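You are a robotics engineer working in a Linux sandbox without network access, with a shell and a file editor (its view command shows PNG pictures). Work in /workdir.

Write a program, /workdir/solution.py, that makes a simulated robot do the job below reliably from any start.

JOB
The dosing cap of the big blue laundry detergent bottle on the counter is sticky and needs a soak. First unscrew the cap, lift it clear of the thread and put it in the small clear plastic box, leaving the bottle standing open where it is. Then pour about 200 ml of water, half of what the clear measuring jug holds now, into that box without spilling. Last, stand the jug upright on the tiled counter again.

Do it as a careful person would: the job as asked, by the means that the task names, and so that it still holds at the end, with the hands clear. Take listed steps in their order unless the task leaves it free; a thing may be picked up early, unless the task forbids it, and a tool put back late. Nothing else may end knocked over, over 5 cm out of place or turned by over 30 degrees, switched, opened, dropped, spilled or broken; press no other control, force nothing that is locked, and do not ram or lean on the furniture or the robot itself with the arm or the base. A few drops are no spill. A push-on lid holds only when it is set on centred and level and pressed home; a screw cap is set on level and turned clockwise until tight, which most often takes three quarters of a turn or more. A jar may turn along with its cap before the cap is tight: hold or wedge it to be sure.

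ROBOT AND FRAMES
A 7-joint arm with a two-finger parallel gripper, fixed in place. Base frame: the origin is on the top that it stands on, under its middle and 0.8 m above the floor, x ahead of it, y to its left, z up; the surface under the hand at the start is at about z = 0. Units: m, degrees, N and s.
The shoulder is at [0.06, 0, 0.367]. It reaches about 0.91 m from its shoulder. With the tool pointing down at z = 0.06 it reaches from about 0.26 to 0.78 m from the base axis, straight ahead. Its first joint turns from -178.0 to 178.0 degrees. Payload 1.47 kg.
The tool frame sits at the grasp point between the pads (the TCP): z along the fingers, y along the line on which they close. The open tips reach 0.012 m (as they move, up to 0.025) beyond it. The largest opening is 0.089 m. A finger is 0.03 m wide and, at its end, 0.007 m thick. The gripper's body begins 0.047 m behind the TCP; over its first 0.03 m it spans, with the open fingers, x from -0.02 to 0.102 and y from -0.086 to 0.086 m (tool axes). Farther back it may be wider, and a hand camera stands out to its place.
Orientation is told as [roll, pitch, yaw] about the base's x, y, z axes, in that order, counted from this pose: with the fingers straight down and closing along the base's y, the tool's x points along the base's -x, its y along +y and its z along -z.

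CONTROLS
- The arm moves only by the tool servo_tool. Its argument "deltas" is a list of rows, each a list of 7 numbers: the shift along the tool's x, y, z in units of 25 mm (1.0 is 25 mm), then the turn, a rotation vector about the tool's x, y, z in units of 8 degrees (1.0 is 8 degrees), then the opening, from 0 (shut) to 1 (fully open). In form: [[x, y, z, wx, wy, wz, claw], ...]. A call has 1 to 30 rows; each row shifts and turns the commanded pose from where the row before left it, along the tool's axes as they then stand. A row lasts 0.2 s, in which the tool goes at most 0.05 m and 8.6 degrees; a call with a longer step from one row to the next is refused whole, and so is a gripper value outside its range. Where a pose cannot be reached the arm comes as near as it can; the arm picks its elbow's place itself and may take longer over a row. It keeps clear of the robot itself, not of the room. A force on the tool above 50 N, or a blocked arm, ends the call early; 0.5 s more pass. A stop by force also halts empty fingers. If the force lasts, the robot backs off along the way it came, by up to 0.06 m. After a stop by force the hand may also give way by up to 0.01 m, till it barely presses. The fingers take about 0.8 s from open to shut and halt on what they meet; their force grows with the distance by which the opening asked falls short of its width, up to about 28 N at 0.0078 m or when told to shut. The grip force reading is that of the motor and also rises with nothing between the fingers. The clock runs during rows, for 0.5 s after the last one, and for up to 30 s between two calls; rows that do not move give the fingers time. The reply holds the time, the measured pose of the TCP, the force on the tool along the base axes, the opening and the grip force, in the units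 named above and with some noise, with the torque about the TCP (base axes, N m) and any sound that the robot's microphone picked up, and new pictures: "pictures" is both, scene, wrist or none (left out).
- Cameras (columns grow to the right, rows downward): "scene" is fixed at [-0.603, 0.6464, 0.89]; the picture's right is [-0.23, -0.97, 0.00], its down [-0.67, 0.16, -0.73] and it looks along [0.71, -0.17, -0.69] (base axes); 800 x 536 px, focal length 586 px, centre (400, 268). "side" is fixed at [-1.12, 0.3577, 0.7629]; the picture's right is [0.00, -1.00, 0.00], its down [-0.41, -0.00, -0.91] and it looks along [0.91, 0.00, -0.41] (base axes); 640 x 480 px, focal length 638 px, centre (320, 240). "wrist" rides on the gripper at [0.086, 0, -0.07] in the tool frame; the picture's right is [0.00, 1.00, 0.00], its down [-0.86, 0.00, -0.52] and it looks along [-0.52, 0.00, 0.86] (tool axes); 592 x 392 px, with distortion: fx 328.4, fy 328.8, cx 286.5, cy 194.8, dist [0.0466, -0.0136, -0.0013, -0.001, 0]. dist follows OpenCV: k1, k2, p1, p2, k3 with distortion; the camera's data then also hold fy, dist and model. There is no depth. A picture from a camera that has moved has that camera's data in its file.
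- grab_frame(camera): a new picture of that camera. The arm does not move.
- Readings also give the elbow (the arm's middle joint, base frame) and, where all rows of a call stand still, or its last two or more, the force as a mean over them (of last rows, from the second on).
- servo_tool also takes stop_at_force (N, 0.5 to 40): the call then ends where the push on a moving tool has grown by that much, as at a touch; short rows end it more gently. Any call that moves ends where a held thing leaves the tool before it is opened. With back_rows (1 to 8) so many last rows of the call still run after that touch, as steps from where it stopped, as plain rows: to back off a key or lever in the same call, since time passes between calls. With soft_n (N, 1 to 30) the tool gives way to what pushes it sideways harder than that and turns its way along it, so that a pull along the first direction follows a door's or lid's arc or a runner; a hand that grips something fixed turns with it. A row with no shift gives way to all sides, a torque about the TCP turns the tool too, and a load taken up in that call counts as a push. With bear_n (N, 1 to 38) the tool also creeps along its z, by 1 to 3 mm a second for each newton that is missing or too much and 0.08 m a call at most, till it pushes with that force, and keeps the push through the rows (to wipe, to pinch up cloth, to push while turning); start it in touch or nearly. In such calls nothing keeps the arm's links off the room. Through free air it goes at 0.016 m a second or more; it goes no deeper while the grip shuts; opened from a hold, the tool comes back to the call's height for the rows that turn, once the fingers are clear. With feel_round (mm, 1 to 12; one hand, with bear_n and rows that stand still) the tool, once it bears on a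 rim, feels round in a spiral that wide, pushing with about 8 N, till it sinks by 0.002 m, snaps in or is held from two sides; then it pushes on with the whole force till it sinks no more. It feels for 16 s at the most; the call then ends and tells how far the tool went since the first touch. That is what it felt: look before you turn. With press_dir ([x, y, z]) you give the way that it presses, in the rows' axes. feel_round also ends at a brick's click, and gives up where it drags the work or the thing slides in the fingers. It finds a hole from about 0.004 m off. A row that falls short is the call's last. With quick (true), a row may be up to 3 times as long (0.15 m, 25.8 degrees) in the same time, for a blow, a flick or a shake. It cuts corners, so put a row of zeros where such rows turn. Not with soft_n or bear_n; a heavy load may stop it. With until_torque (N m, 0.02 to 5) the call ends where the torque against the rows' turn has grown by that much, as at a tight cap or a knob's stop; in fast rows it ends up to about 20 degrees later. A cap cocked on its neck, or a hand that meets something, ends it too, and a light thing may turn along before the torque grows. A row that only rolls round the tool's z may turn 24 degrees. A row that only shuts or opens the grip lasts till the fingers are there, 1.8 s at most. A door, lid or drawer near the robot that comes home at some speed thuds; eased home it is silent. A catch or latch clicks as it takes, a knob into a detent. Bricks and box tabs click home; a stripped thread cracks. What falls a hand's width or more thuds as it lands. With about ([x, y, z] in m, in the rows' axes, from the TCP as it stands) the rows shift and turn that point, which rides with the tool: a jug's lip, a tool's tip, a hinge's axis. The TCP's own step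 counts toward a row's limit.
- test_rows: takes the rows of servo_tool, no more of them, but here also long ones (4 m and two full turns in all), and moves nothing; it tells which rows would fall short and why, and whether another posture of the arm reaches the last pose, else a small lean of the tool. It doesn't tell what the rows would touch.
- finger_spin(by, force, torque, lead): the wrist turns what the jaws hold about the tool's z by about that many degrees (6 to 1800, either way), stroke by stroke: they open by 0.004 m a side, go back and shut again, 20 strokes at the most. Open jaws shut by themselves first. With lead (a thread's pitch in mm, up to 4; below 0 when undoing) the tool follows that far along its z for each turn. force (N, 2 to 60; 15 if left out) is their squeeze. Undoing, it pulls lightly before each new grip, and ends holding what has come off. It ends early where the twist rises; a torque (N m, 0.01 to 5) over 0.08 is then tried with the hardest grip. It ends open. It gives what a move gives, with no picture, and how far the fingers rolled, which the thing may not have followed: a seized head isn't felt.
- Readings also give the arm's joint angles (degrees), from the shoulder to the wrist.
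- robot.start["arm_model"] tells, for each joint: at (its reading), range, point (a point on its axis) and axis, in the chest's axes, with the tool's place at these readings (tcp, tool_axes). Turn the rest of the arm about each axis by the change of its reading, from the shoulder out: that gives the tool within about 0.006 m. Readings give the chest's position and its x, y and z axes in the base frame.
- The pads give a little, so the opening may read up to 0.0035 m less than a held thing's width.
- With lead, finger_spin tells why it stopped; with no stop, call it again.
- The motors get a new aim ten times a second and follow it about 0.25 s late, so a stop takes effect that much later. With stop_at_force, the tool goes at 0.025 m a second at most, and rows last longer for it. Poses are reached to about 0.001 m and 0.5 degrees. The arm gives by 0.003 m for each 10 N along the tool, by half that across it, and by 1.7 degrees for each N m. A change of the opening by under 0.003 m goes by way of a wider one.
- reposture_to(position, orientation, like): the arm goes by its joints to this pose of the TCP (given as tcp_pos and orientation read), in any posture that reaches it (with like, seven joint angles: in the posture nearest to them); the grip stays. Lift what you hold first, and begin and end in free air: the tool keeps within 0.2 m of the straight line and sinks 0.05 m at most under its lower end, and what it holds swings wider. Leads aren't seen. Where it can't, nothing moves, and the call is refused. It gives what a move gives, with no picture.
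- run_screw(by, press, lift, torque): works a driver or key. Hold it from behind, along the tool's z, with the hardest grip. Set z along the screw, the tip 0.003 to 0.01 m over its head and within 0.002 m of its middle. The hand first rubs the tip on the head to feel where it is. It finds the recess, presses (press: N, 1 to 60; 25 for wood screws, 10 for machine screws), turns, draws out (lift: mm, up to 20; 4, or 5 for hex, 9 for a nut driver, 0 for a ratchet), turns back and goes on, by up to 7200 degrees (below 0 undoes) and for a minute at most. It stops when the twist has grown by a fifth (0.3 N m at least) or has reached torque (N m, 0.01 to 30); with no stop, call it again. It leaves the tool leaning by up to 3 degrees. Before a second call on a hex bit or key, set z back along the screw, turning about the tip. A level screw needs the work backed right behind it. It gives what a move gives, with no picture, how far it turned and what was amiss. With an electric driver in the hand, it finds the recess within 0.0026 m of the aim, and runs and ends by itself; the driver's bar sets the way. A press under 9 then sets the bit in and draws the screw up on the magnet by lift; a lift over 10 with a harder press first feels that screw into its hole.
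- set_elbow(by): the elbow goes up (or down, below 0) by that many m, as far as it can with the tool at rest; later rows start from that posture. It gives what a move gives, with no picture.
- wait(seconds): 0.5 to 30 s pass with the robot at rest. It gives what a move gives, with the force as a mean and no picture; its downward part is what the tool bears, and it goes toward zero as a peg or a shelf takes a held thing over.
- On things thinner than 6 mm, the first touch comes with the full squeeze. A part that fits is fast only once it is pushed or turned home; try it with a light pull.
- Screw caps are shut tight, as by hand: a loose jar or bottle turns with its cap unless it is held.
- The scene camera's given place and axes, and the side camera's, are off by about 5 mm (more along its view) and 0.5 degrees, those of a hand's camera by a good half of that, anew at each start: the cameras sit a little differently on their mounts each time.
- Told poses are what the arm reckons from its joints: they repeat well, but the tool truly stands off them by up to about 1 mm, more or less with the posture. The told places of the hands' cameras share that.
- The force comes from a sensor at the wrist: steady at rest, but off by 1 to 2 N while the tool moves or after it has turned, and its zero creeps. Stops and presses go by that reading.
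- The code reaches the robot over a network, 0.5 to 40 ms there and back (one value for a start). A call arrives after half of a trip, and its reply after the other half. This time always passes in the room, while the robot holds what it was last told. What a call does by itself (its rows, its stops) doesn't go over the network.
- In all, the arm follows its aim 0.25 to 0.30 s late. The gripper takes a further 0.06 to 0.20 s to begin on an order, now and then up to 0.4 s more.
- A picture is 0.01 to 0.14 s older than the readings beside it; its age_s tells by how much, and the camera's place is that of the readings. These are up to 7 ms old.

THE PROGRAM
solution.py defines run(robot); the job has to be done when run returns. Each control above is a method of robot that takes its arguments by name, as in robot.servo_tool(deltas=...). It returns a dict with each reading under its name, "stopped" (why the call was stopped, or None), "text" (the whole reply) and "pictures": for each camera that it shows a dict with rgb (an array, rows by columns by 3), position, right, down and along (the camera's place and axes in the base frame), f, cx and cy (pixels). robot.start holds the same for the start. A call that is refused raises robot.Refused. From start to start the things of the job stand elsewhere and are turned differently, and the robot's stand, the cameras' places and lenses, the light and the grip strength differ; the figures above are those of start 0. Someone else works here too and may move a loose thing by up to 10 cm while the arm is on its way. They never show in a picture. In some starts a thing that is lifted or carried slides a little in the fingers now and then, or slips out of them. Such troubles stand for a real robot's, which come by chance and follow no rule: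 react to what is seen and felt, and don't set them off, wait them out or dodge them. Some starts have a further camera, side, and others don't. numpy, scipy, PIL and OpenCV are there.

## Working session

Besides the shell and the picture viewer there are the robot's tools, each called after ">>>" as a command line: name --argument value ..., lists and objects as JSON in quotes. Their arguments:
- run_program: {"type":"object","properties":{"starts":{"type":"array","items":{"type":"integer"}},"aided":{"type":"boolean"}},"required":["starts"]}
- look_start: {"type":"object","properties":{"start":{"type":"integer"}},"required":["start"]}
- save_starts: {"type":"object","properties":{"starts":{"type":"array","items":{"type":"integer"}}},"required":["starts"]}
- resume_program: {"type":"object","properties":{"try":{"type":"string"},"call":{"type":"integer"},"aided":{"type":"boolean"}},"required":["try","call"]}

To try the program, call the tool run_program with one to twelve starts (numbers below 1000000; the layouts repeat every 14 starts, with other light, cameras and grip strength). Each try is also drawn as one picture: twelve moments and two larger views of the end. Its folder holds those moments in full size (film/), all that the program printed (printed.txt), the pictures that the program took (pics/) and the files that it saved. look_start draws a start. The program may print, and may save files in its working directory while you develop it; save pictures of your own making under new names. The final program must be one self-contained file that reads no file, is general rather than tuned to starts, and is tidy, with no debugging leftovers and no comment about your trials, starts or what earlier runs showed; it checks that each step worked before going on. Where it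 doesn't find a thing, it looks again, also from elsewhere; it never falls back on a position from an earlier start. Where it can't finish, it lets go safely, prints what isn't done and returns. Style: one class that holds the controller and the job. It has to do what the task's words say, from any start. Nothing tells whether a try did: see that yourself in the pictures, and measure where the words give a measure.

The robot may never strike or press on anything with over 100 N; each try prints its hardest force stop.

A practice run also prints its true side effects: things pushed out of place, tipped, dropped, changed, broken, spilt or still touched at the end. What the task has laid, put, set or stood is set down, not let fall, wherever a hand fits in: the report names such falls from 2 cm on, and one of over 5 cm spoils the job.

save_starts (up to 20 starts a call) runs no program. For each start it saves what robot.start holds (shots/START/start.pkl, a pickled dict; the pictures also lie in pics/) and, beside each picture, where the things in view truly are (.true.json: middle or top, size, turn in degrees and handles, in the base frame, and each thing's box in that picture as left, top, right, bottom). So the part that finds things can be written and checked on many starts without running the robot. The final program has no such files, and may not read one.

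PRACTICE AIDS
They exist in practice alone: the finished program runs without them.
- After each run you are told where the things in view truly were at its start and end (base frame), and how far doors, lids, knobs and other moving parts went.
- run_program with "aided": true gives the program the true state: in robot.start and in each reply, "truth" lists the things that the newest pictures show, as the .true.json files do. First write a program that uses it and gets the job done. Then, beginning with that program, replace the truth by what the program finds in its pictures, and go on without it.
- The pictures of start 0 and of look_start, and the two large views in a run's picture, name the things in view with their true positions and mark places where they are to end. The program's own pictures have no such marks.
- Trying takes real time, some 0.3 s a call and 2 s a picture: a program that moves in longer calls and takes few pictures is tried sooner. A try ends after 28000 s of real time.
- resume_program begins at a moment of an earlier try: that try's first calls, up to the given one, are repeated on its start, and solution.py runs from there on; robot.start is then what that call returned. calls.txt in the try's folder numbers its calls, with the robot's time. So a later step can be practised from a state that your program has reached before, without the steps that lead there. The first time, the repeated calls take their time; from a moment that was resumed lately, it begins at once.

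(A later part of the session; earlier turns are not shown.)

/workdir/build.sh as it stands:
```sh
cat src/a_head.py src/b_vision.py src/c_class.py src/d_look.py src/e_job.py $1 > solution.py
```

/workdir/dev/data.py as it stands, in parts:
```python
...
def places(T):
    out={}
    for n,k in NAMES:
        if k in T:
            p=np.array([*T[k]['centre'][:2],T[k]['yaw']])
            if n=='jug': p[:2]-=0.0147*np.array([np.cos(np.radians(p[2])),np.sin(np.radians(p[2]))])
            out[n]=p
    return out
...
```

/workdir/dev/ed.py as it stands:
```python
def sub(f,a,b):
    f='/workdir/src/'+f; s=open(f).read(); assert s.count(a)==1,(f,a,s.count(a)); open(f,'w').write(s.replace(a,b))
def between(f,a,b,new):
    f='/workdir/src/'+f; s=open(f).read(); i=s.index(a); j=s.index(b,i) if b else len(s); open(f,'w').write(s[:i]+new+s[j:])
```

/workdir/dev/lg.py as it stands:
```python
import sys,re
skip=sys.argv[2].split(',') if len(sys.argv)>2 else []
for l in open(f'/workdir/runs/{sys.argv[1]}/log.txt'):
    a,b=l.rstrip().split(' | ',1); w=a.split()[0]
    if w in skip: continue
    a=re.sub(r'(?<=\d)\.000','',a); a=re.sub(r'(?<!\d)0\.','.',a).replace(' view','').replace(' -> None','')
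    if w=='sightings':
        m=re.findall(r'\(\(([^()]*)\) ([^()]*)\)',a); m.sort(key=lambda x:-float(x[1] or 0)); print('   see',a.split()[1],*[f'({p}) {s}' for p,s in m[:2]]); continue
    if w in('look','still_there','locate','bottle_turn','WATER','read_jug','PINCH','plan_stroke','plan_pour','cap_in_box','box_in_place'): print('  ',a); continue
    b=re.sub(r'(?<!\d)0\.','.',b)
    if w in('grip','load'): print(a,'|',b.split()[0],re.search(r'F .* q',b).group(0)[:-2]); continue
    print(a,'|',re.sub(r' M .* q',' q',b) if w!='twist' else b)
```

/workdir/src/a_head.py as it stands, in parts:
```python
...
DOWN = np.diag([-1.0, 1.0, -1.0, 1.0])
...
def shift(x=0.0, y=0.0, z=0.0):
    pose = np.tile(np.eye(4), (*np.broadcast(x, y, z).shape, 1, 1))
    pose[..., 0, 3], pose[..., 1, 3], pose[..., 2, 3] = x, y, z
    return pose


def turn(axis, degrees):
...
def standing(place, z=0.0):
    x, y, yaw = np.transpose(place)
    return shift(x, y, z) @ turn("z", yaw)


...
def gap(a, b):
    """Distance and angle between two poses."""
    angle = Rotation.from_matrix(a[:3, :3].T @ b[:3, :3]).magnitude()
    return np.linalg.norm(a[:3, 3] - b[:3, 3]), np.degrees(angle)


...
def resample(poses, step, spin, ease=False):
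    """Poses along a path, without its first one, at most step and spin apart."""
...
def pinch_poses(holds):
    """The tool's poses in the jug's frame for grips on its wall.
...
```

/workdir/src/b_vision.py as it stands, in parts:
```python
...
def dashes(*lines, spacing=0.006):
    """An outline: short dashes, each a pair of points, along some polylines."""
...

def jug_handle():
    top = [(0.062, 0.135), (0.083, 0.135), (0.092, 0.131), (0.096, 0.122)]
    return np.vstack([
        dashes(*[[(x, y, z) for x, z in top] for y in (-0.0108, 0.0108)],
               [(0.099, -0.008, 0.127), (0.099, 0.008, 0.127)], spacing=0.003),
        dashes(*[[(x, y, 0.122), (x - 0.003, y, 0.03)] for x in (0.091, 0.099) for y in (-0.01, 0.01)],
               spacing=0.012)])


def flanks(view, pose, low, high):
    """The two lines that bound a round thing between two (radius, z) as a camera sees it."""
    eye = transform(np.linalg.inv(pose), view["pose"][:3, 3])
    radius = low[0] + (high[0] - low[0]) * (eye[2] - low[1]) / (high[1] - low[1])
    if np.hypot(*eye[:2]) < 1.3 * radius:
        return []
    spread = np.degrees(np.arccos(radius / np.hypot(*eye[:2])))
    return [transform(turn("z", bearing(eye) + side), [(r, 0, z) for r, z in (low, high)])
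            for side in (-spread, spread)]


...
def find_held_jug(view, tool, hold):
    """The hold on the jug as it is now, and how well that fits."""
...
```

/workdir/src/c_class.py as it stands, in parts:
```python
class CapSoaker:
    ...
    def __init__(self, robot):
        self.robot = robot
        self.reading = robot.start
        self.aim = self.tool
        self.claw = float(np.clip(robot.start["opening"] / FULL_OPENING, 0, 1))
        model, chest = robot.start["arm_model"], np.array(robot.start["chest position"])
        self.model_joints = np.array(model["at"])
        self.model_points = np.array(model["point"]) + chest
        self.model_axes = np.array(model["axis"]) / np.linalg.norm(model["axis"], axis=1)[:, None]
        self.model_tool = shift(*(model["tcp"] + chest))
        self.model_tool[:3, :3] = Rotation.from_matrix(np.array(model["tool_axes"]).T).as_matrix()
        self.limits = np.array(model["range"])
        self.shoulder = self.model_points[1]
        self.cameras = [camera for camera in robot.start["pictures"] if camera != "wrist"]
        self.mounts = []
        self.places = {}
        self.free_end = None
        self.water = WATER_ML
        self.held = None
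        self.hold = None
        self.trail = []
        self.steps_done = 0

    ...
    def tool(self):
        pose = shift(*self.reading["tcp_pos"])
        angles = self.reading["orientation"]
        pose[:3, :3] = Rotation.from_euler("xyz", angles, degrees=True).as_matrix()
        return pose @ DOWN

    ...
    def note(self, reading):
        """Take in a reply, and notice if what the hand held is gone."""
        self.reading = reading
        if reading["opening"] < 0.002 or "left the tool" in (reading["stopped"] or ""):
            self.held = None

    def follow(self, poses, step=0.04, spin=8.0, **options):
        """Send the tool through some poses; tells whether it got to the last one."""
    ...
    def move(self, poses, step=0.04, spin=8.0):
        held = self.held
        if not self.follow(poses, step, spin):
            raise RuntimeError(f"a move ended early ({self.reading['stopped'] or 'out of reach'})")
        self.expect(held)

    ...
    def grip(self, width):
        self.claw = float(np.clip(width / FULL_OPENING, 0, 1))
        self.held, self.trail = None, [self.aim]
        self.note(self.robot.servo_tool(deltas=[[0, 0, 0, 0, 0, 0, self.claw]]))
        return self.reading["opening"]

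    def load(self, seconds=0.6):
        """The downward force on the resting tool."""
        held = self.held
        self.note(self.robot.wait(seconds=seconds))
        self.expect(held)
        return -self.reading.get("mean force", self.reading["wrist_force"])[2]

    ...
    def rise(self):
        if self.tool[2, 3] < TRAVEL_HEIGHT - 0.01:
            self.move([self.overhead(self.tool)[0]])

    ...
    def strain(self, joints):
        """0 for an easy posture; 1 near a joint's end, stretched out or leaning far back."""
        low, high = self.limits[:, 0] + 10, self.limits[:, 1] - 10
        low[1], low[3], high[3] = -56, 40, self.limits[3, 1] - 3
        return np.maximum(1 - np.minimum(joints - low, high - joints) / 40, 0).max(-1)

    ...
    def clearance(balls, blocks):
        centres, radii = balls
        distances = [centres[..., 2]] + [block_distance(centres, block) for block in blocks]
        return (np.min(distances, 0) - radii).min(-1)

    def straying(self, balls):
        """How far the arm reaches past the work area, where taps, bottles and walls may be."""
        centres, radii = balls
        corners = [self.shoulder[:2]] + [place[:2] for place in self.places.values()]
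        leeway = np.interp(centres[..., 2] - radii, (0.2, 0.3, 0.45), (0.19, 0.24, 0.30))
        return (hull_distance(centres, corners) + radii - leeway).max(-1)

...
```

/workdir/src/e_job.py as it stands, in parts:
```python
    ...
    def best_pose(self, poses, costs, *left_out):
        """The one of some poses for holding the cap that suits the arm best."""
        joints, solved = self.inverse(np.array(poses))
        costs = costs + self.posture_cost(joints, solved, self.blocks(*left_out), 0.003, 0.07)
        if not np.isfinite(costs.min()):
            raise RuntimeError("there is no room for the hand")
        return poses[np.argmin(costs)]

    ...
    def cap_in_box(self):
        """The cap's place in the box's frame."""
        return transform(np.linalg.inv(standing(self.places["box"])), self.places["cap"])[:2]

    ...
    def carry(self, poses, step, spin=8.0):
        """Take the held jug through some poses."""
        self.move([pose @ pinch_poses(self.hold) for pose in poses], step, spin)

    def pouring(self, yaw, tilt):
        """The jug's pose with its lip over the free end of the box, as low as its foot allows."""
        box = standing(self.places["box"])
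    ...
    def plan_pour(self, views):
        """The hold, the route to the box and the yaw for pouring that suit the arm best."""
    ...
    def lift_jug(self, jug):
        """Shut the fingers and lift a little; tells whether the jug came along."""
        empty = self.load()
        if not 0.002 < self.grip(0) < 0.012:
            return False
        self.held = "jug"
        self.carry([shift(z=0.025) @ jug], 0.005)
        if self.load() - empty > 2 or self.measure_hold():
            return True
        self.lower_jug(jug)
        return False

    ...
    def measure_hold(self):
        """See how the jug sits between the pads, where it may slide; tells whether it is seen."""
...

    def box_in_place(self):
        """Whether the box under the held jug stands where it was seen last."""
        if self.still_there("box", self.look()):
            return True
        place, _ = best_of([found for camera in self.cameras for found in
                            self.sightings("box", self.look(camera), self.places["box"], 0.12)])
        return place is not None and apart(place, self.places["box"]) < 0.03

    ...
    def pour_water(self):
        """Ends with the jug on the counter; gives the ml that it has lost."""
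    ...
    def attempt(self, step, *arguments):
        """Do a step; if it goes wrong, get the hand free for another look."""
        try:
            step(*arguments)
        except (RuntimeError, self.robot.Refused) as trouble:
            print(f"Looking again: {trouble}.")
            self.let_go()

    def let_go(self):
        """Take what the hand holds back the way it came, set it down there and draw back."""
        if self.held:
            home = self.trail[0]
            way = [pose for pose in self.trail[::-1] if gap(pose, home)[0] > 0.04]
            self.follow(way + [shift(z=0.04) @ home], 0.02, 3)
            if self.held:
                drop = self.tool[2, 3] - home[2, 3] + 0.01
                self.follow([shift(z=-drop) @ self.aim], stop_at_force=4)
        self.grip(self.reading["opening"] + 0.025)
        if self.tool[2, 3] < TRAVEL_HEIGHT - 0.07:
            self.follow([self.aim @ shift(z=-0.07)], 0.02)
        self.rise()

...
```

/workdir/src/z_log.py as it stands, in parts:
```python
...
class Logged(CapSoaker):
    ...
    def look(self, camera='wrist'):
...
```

```bash
cd /workdir/dev && cat > /tmp/e1.py <<'E'
from ed import *
sub('c_class.py','''        self.note(self.robot.servo_tool(deltas=[[0, 0, 0, 0, 0, 0, self.claw]]))
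        return self.reading["opening"]
''','''        self.note(self.robot.servo_tool(deltas=[[0, 0, 0, 0, 0, 0, self.claw]]))
        self.gripped = self.reading["opening"]
        return self.gripped
''')
sub('c_class.py','''        self.held = None
        self.hold = None
''','''        self.held = None
        self.gripped = robot.start["opening"]
        self.hold = None
''')
sub('e_job.py','''        self.move([pose @ pinch_poses(self.hold) for pose in poses], step, spin)
''','''        self.move([pose @ pinch_poses(self.hold) for pose in poses], step, spin)
        if self.reading["opening"] < self.gripped - 0.0023:
            raise RuntimeError("the jug has slid down to the finger tips")
''')
sub('e_job.py','''    def box_in_place(self):''','''    def check_hold(self):
        if not self.measure_hold():
            raise RuntimeError("the jug isn't seen where it was gripped")

    def box_in_place(self):''')
sub('e_job.py','''        self.measure_hold()
        if self.box_in_place():''','''        self.check_hold()
        if self.box_in_place():''')
sub('e_job.py','''        self.measure_hold()
        self.carry([shift(z=0.015) @ route[0]], 0.005, 2)''','''        self.check_hold()
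        self.carry([shift(z=0.015) @ route[0]], 0.005, 2)''')
between('e_job.py','    def let_go(self):','        self.grip(self.reading["opening"] + 0.025)','''    def way_back(self):
        """The way that the hand has come since it shut, less its loops, to above its start.

        A jug that has slid may hang low, so it goes back higher than it came.
        """
        lift, short = (0.04, 0.06) if self.held == "jug" else (0.0, 0.04)
        way, trail = [], self.trail
        while trail:
            near = [d < 0.025 and a < 15 for d, a in (gap(pose, trail[-1]) for pose in trail)]
            way.append(trail[-1])
            trail = trail[:near.index(True)]
        while way and gap(way[-1], self.trail[0])[0] < short:
            way.pop()
        return [shift(z=lift) @ pose for pose in way + [shift(z=short) @ self.trail[0]]]

    def let_go(self):
        """Take what the hand holds back the way it came, set it down there and draw back."""
        for _ in range(2):
            if not self.held or self.follow(self.way_back(), 0.02, 3):
                break
        if self.held:
            drop = self.tool[2, 3] - self.trail[0][2, 3] + 0.01
            self.follow([shift(z=-drop) @ self.aim], stop_at_force=4)
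''')
E
python /tmp/e1.py 2>&1 || (cp /tmp/e1.py . && python e1.py && rm e1.py); cd /workdir; grep -n "" runs/025_start2/calls.txt | sed -n 108,130p; ls runs/025_start2 | head -60 | tr '\n' ' '
```

```text
Traceback (most recent call last):
  File "/tmp/e1.py", line 1, in <module>
    from ed import *
ModuleNotFoundError: No module named 'ed'
108:108 187.8 s servo_tool
109:109 187.8 s grab_frame
110:110 190.3 s servo_tool
111:111 193.4 s servo_tool
112:112 194.6 s wait
113:113 195.7 s servo_tool
114:114 197.9 s servo_tool
115:115 199.0 s wait
116:116 202.9 s servo_tool
117:117 209.5 s servo_tool
118:118 211.8 s servo_tool
119:119 211.8 s grab_frame
120:120 217.2 s grab_frame
121:121 221.9 s servo_tool
122:122 221.9 s grab_frame
123:123 229.1 s servo_tool
124:124 235.7 s servo_tool
125:125 237.3 s servo_tool
126:126 238.5 s servo_tool
127:127 240.2 s servo_tool
128:128 242.1 s servo_tool
129:129 243.5 s servo_tool
130:130 246.1 s reposture_to
01_scene.pkl 02_side.pkl 03_scene.pkl 04_side.pkl 05_scene.pkl 06_side.pkl 07_wrist.pkl 08_wrist.pkl 09_wrist.pkl 10_wrist.pkl 11_wrist.pkl 12_wrist.pkl 13_wrist.pkl 14_wrist.pkl 15_wrist.pkl 16_wrist.pkl 17_wrist.pkl 18_wrist.pkl 19_wrist.pkl 20_wrist.pkl 21_scene.pkl 22_wrist.pkl 23.pinch 23_wrist.pkl 24_wrist.pkl 25.pinch 25_wrist.pkl 26_wrist.pkl 27_wrist.pkl 28_wrist.pkl 29_scene.pkl 30_wrist.pkl 31.pinch 31_wrist.pkl 32_wrist.pkl 33_wrist.pkl 34_wrist.pkl 35_wrist.pkl 36_scene.pkl 37_wrist.pkl 38.pinch 38_wrist.pkl 39_wrist.pkl 40.pinch 40_wrist.pkl 41.pinch 41_wrist.pkl 42.pinch 42_wrist.pkl 43.pinch 43_wrist.pkl 44.pinch 44_wrist.pkl 45_wrist.pkl 46_wrist.pkl calls.txt film film.png log.txt pics 
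```

```bash
cd /workdir && grep -n "way_back\|check_hold\|gripped" src/*.py && python - <<'E'
import pickle,numpy as np
d=pickle.load(open('runs/025_start2/23_wrist.pkl','rb')); print(d['places'], d['mount'])
s=pickle.load(open('shots/2/start.pkl','rb'))
open('src/z_res.py','w').write(f'''

def run(robot):
    from numpy import array
    robot.start = dict(robot.start); robot.start.setdefault('arm_model', {s['arm_model']!r}); robot.start['pictures'] = dict(scene=0, side=0)
    a = Logged(robot); a.file = open('log.txt', 'w')
    a.places = {d['places']!r}; a.mounts = [{d['mount']!r}] * 3
    box = standing(a.places["box"]); a.free_end = -np.copysign(1, a.cap_in_box()[1]) * box[:2, 1]
    a.hold, route, yaw = a.plan_pour([a.look("scene")])
    a.claw, a.held, a.gripped = 0.0, 'jug', .0066
    p = pinch_poses(a.hold); a.trail = [route[0] @ p] + resample([r @ p for r in route], .01, 5)
    a.attempt(a.carry, [route[-1]], .02)
    print(a.pour_water()); a.rise()
''')
E
sh build.sh "src/z_log.py src/z_res.py"
```

```text
src/c_class.py:23:        self.gripped = robot.start["opening"]
src/c_class.py:90:        self.gripped = self.reading["opening"]
src/c_class.py:91:        return self.gripped
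src/e_job.py:191:        if self.reading["opening"] < self.gripped - 0.0023:
src/e_job.py:312:    def check_hold(self):
src/e_job.py:314:            raise RuntimeError("the jug isn't seen where it was gripped")
src/e_job.py:349:        self.check_hold()
src/e_job.py:354:        self.check_hold()
src/e_job.py:399:    def way_back(self):
src/e_job.py:417:            if not self.held or self.follow(self.way_back(), 0.02, 3):
{'bottle': array([8.47138233e-03, 8.50181516e-01, 2.40000000e+01]), 'box': array([  0.34425,   0.58825, 107.1    ]), 'jug': array([ 0.10505,  0.40685, -1.5    ]), 'cap': array([0.363794  , 0.58902854, 0.        ])} [ 0.00225 -0.00165 -0.0017   0.       0.      -0.25   ]
```

>>> resume_program --try "025_start2" --call 118

```text
start 2: the program ran to its end; ended at 358 s after 62 calls; force stops 0; side effects: none; picture: runs/026_start2/film.png
truly, at the start (base frame, m): laundry detergent middle [0.008, 0.861, 0.142], turned 26.0 degrees; lid middle [0.008, 0.861, 0.267], turned 26.0 degrees; clear plastic box middle [0.347, 0.586, 0.03], turned -78.0 degrees; measuring jug middle [0.121, 0.406, 0.073], turned -1.0 degrees; tiled counter top [0.29, 0.25, 0.0], turned -90.0 degrees
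truly, at the end (base frame, m): laundry detergent middle [0.008, 0.861, 0.142], turned 27.0 degrees; lid middle [0.363, 0.591, 0.028], turned -88.0 degrees; clear plastic box middle [0.345, 0.589, 0.03], turned -73.0 degrees; measuring jug middle [0.128, 0.475, 0.073], turned 9.0 degrees; tiled counter top [0.29, 0.25, 0.0], turned -90.0 degrees
truly, parts that move: spray head turns from -25 (shut) to 30 (open) degrees: 0 at the start, 0 to 0 on the way, 0 at the end; tap gooseneck turns from -20 (shut) to 15 (open) degrees: 0 at the start, 0 to 0 on the way, 0 at the end; left insole heel turns from -75 (shut) to 75 (open) degrees: -2.6 at the start, -2.6 to -2.6 on the way, -2.6 at the end; right insole heel turns from -75 (shut) to 75 (open) degrees: 0 at the start, 0 to 0 on the way, 0 at the end; tap lever turns from 0 (shut) to 90 (open) degrees: 0 at the start, 0 to 0 on the way, 0 at the end; right insole toe turns from -75 (shut) to 75 (open) degrees: -0 at the start, -0 to -0 on the way, -0 at the end
Looking again: the jug has slid down to the finger tips.
194.1719115249863
```

```bash
cd /workdir && python dev/lg.py 026_start2 twist,look,sightings | cut -c1-220 | head -14
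```

```text
   cap_in_box -> (-.005 -.019)
   plan_pour (view) -> ((92 .113 25 0 0 -90) (T(.228 .579 .110)) 180)
follow (T(.225 .524 .232)) .020 8 -> True | 216.4 .2254 .5235 .2327 o -4.2 25.1 -179.6 F -2.7 -3.2 .3 q 122 23 -46 118 -13 38 88
follow (T(.109 .462 .222)) .020 3 -> True | 231.1 .1097 .4623 .2226 o -4.7 25.1 -1.7 F .1 .0 -5.6 q 105 18 -34 116 35 67 -127
follow (T(.109 .462 .111)) (stop_at_force 4) -> False | 232.9 .1091 .4624 .2003 o -4.7 24.9 -1.6 F .4 .3 -5.2 q 104 20 -32 117 37 64 -129 stopped in row 1: the force on the tool changed by as much as was aske
grip .029 -> .029 | 234.1 F .2 1.2 .9 M .04 .0 .01 op .0293 .4
follow (T(.139 .467 .264)) .020 -> True | 236.0 .1387 .4671 .264 o -4.7 25.0 -1.6 F .2 -.1 -.2 q 101 16 -33 110 32 73 -126
follow (T(.139 .467 .400)) .040 8 -> True | 237.8 .1393 .4669 .3999 o -4.6 25.3 -1.3 F .1 -.1 -.1 q 102 10 -36 96 27 92 -117
   cap_in_box -> (-.005 -.019)
reposture (85.932 25.068 0 77.380 25.437 43.772 -40.727) | 240.2 .0612 .727 .4598 o .0 39.9 -66.6 F -1.8 -1.7 2.3 q 84 25 3 77 24 44 -40
follow (T(.062 .727 .460)) .040 8 -> True | 241.3 .0626 .728 .4599 o .0 40.0 -66.5 F -1.1 -1.6 2.6 q 84 25 3 77 24 44 -40
   locate bottle ->
grip .089 -> .088 | 243.2 F -1.2 -1.5 2.8 M -.06 -.23 -.16 op .0885 .0
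reposture (81.063 -23.080 0 130.073 4.262 63.813 -24.160) | 246.0 .1081 .3949 .3997 o .1 10.1 -76.1 F -1.4 -1.9 3.5 q 78 -23 2 130 6 64 -25
```

View /workdir/runs/026_start2/film.png

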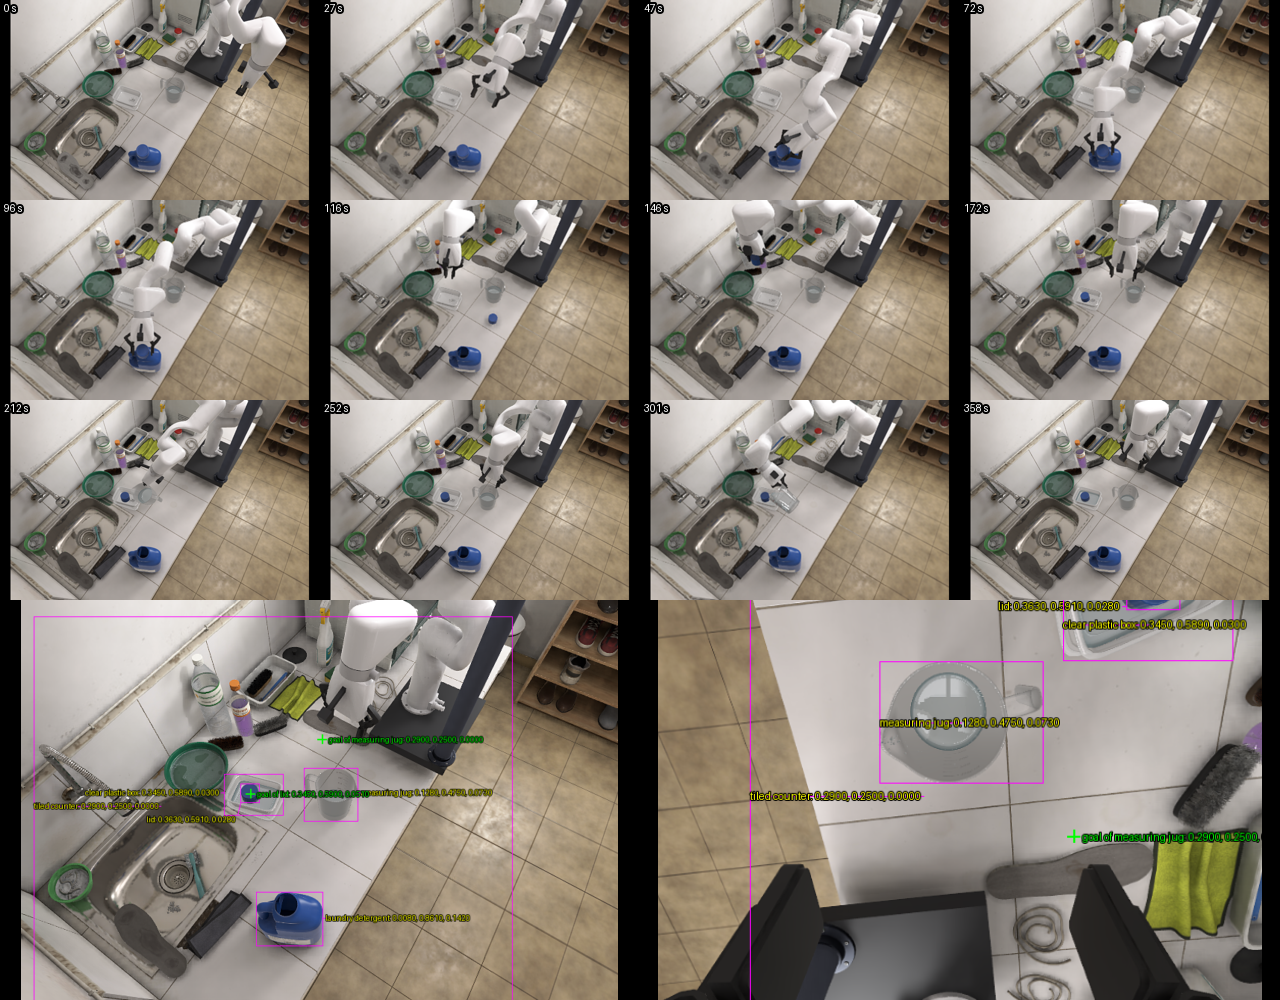

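```bash
cd /workdir/dev && cat > e1.py <<'E'
from ed import *
sub('e_job.py','''            raise RuntimeError("the jug has slid down''','''            self.trail[0][:2, 3] = self.places["jug"][:2]  # It now hangs right under the fingers.
            raise RuntimeError("the jug has slid down''')
sub('e_job.py','''        while way and gap(way[-1], self.trail[0])[0] < short:
            way.pop()
''','''        while way and way[-1][2, 3] < self.trail[0][2, 3] + short:
            way.pop()
        if not way:
            return [self.aim]
''')
E
python e1.py; rm e1.py; cd ..; sh build.sh; awk 'length>100{print FILENAME": "FNR": "$0}' src/[a-e]_*.py; sh build.sh "src/z_log.py src/z_res.py"
```

```text
src/b_vision.py: 75:     return np.c_[np.sign(rays) * (half_x - corner, half_y - corner) + corner * rays, [z] * len(rays)]
src/b_vision.py: 96:         dashes(*[[(x, y, 0.122), (x - 0.003, y, 0.03)] for x in (0.091, 0.099) for y in (-0.01, 0.01)],
src/b_vision.py: 164:         pool, scores = np.vstack([pool[best], tries]), np.r_[scores[best], score(middle + tries * spans)]
src/b_vision.py: 217:         places.append(np.array([*(corner + cell * np.array([i, j])), yaws[scores[:, i, j].argmax()]]))
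src/c_class.py: 266:         strain, room, stray = self.strain(joints), self.clearance(balls, blocks), self.straying(balls)
src/e_job.py: 125:             pose = self.best_pose([spot @ turn("z", a + b) @ turn("y", c) @ DOWN for a, b, c in ways],
src/e_job.py: 220:         patch = list(itertools.product(np.linspace(0, 0.11, 9), np.linspace(-0.06, 0.06, 9), [-0.04]))
src/e_job.py: 304:             found.append(find_held_jug(view, self.tool, np.add(self.hold, (0, height, lean, 0, 0, 0))))
```

>>> resume_program --try "025_start2" --call 118

```text
start 2: the program ran to its end; ended at 357 s after 62 calls; force stops 0; side effects: none; picture: runs/027_start2/film.png
truly, at the start (base frame, m): laundry detergent middle [0.008, 0.861, 0.142], turned 26.0 degrees; lid middle [0.008, 0.861, 0.267], turned 26.0 degrees; clear plastic box middle [0.347, 0.586, 0.03], turned -78.0 degrees; measuring jug middle [0.121, 0.406, 0.073], turned -1.0 degrees; tiled counter top [0.29, 0.25, 0.0], turned -90.0 degrees
truly, at the end (base frame, m): laundry detergent middle [0.008, 0.861, 0.142], turned 27.0 degrees; lid middle [0.363, 0.591, 0.028], turned -88.0 degrees; clear plastic box middle [0.345, 0.589, 0.03], turned -73.0 degrees; measuring jug middle [0.124, 0.424, 0.073], turned 10.0 degrees; tiled counter top [0.29, 0.25, 0.0], turned -90.0 degrees
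truly, parts that move: right insole heel turns from -75 (shut) to 75 (open) degrees: 0 at the start, 0 to 0 on the way, 0 at the end; right insole toe turns from -75 (shut) to 75 (open) degrees: -0 at the start, -0 to -0 on the way, -0 at the end; spray head turns from -25 (shut) to 30 (open) degrees: 0 at the start, 0 to 0 on the way, 0 at the end
Looking again: the jug has slid down to the finger tips.
188.92540590148414
```

```bash
cd /workdir/dev && cat > e1.py <<'E'
from ed import *
sub('b_vision.py','''    return np.c_[np.sign(rays) * (half_x - corner, half_y - corner) + corner * rays, [z] * len(rays)]
''','''    centres = np.sign(rays) * (half_x - corner, half_y - corner)
    return np.c_[centres + corner * rays, [z] * len(rays)]
''')
between('b_vision.py','def jug_handle():','def flanks','''def jug_handle():
    bend = [(0.062, 0.135), (0.083, 0.135), (0.092, 0.131), (0.096, 0.122)]
    top = [[(x, y, z) for x, z in bend] for y in (-0.0108, 0.0108)]
    end = [(0.099, -0.008, 0.127), (0.099, 0.008, 0.127)]
    bar = [[(x, y, 0.122), (x - 0.003, y, 0.03)] for x in (0.091, 0.099) for y in (-0.01, 0.01)]
    return np.vstack([dashes(*top, end, spacing=0.003), dashes(*bar, spacing=0.012)])


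''')
sub('b_vision.py','''        pool, scores = np.vstack([pool[best], tries]), np.r_[scores[best], score(middle + tries * spans)]
''','''        pool = np.vstack([pool[best], tries])
        scores = np.r_[scores[best], score(middle + tries * spans)]
''')
sub('b_vision.py','''        places.append(np.array([*(corner + cell * np.array([i, j])), yaws[scores[:, i, j].argmax()]]))
''','''        places.append(np.r_[spots[i, j, :2], yaws[scores[:, i, j].argmax()]])
''')
sub('c_class.py','''        strain, room, stray = self.strain(joints), self.clearance(balls, blocks), self.straying(balls)
''','''        strain, stray = self.strain(joints), self.straying(balls)
        room = self.clearance(balls, blocks)
''')
sub('e_job.py','''            pose = self.best_pose([spot @ turn("z", a + b) @ turn("y", c) @ DOWN for a, b, c in ways],
                                  [abs(b) / 60 + abs(c - lean) / 8 for _, b, c in ways], "box")
''','''            poses = [spot @ turn("z", a + b) @ turn("y", c) @ DOWN for a, b, c in ways]
            costs = [abs(b) / 60 + abs(c - lean) / 8 for _, b, c in ways]
            pose = self.best_pose(poses, costs, "box")
''')
sub('e_job.py','''        patch = list(itertools.product(np.linspace(0, 0.11, 9), np.linspace(-0.06, 0.06, 9), [-0.04]))
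''','''        patch = [(x, y, -0.04) for x in np.linspace(0, 0.11, 9)
                 for y in np.linspace(-0.06, 0.06, 9)]
''')
sub('e_job.py','''            found.append(find_held_jug(view, self.tool, np.add(self.hold, (0, height, lean, 0, 0, 0))))
''','''            guess = np.add(self.hold, (0, height, lean, 0, 0, 0))
            found.append(find_held_jug(view, self.tool, guess))
''')
E
python e1.py; rm e1.py; cd ..; awk 'length>100{print FILENAME": "FNR": "$0}' src/[a-e]_*.py; sh build.sh src/z_log.py; python -c "import solution"; cat dev/pourfit.py | head -30
```

```text
from data import *
import re
sys.path.insert(0,'/workdir')
from solution import *
for r in sorted(sum([glob.glob(f'../runs/{p}*') for p in sys.argv[1:]],[])):
    L=open(r+'/log.txt').read().split('\n'); w=None; cur=[]
    for l in L:
        if l.startswith('plan_pour'): nom=np.array(list(map(float,re.search(r'-> \(\(([^)]*)\)',l).group(1).split()))); cur=[]; n5=0
        if l.startswith('look'): n=int(l.split()[1])
        if l.startswith('load 5'): n5+=1
        if l.startswith('PINCH'):
            h=np.array(list(map(float,re.search(r'\(([^)]*)\)',l).group(1).split())))/(1,1000,1,1000,1,1); cur.append((float(l.split('tilt')[1].split()[0]),h,n))
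        if l.startswith('read_jug'):
            ml=float(l.split()[2])
            if cur and max(c[0] for c in cur)>55:
                t,h,n=max(cur,key=lambda c:c[0]); tool=load(f'{r}/{n}_wrist.pkl')['tool']
                f=lambda h:np.degrees(np.arccos((tool@np.linalg.inv(pinch_poses(h)))[2,2]))
                e=tilt_keeping(ml)
                print(r[8:].ljust(13),f'a{nom[0]:4.0f} l{nom[2]:3.0f} left {ml:.0f} n5 {n5} head: meas {t-e:.2f} nominal {f(nom)-e:.2f} first {f(cur[0][1])-e:.2f} at42 {f(cur[1][1])-e:.2f}  leans',*[f'{c[1][2]-nom[2]:.1f}' for c in cur],' roll',f'{h[4]:.1f}')
            cur=[]
print(water_kept(61)-water_kept(62))
```

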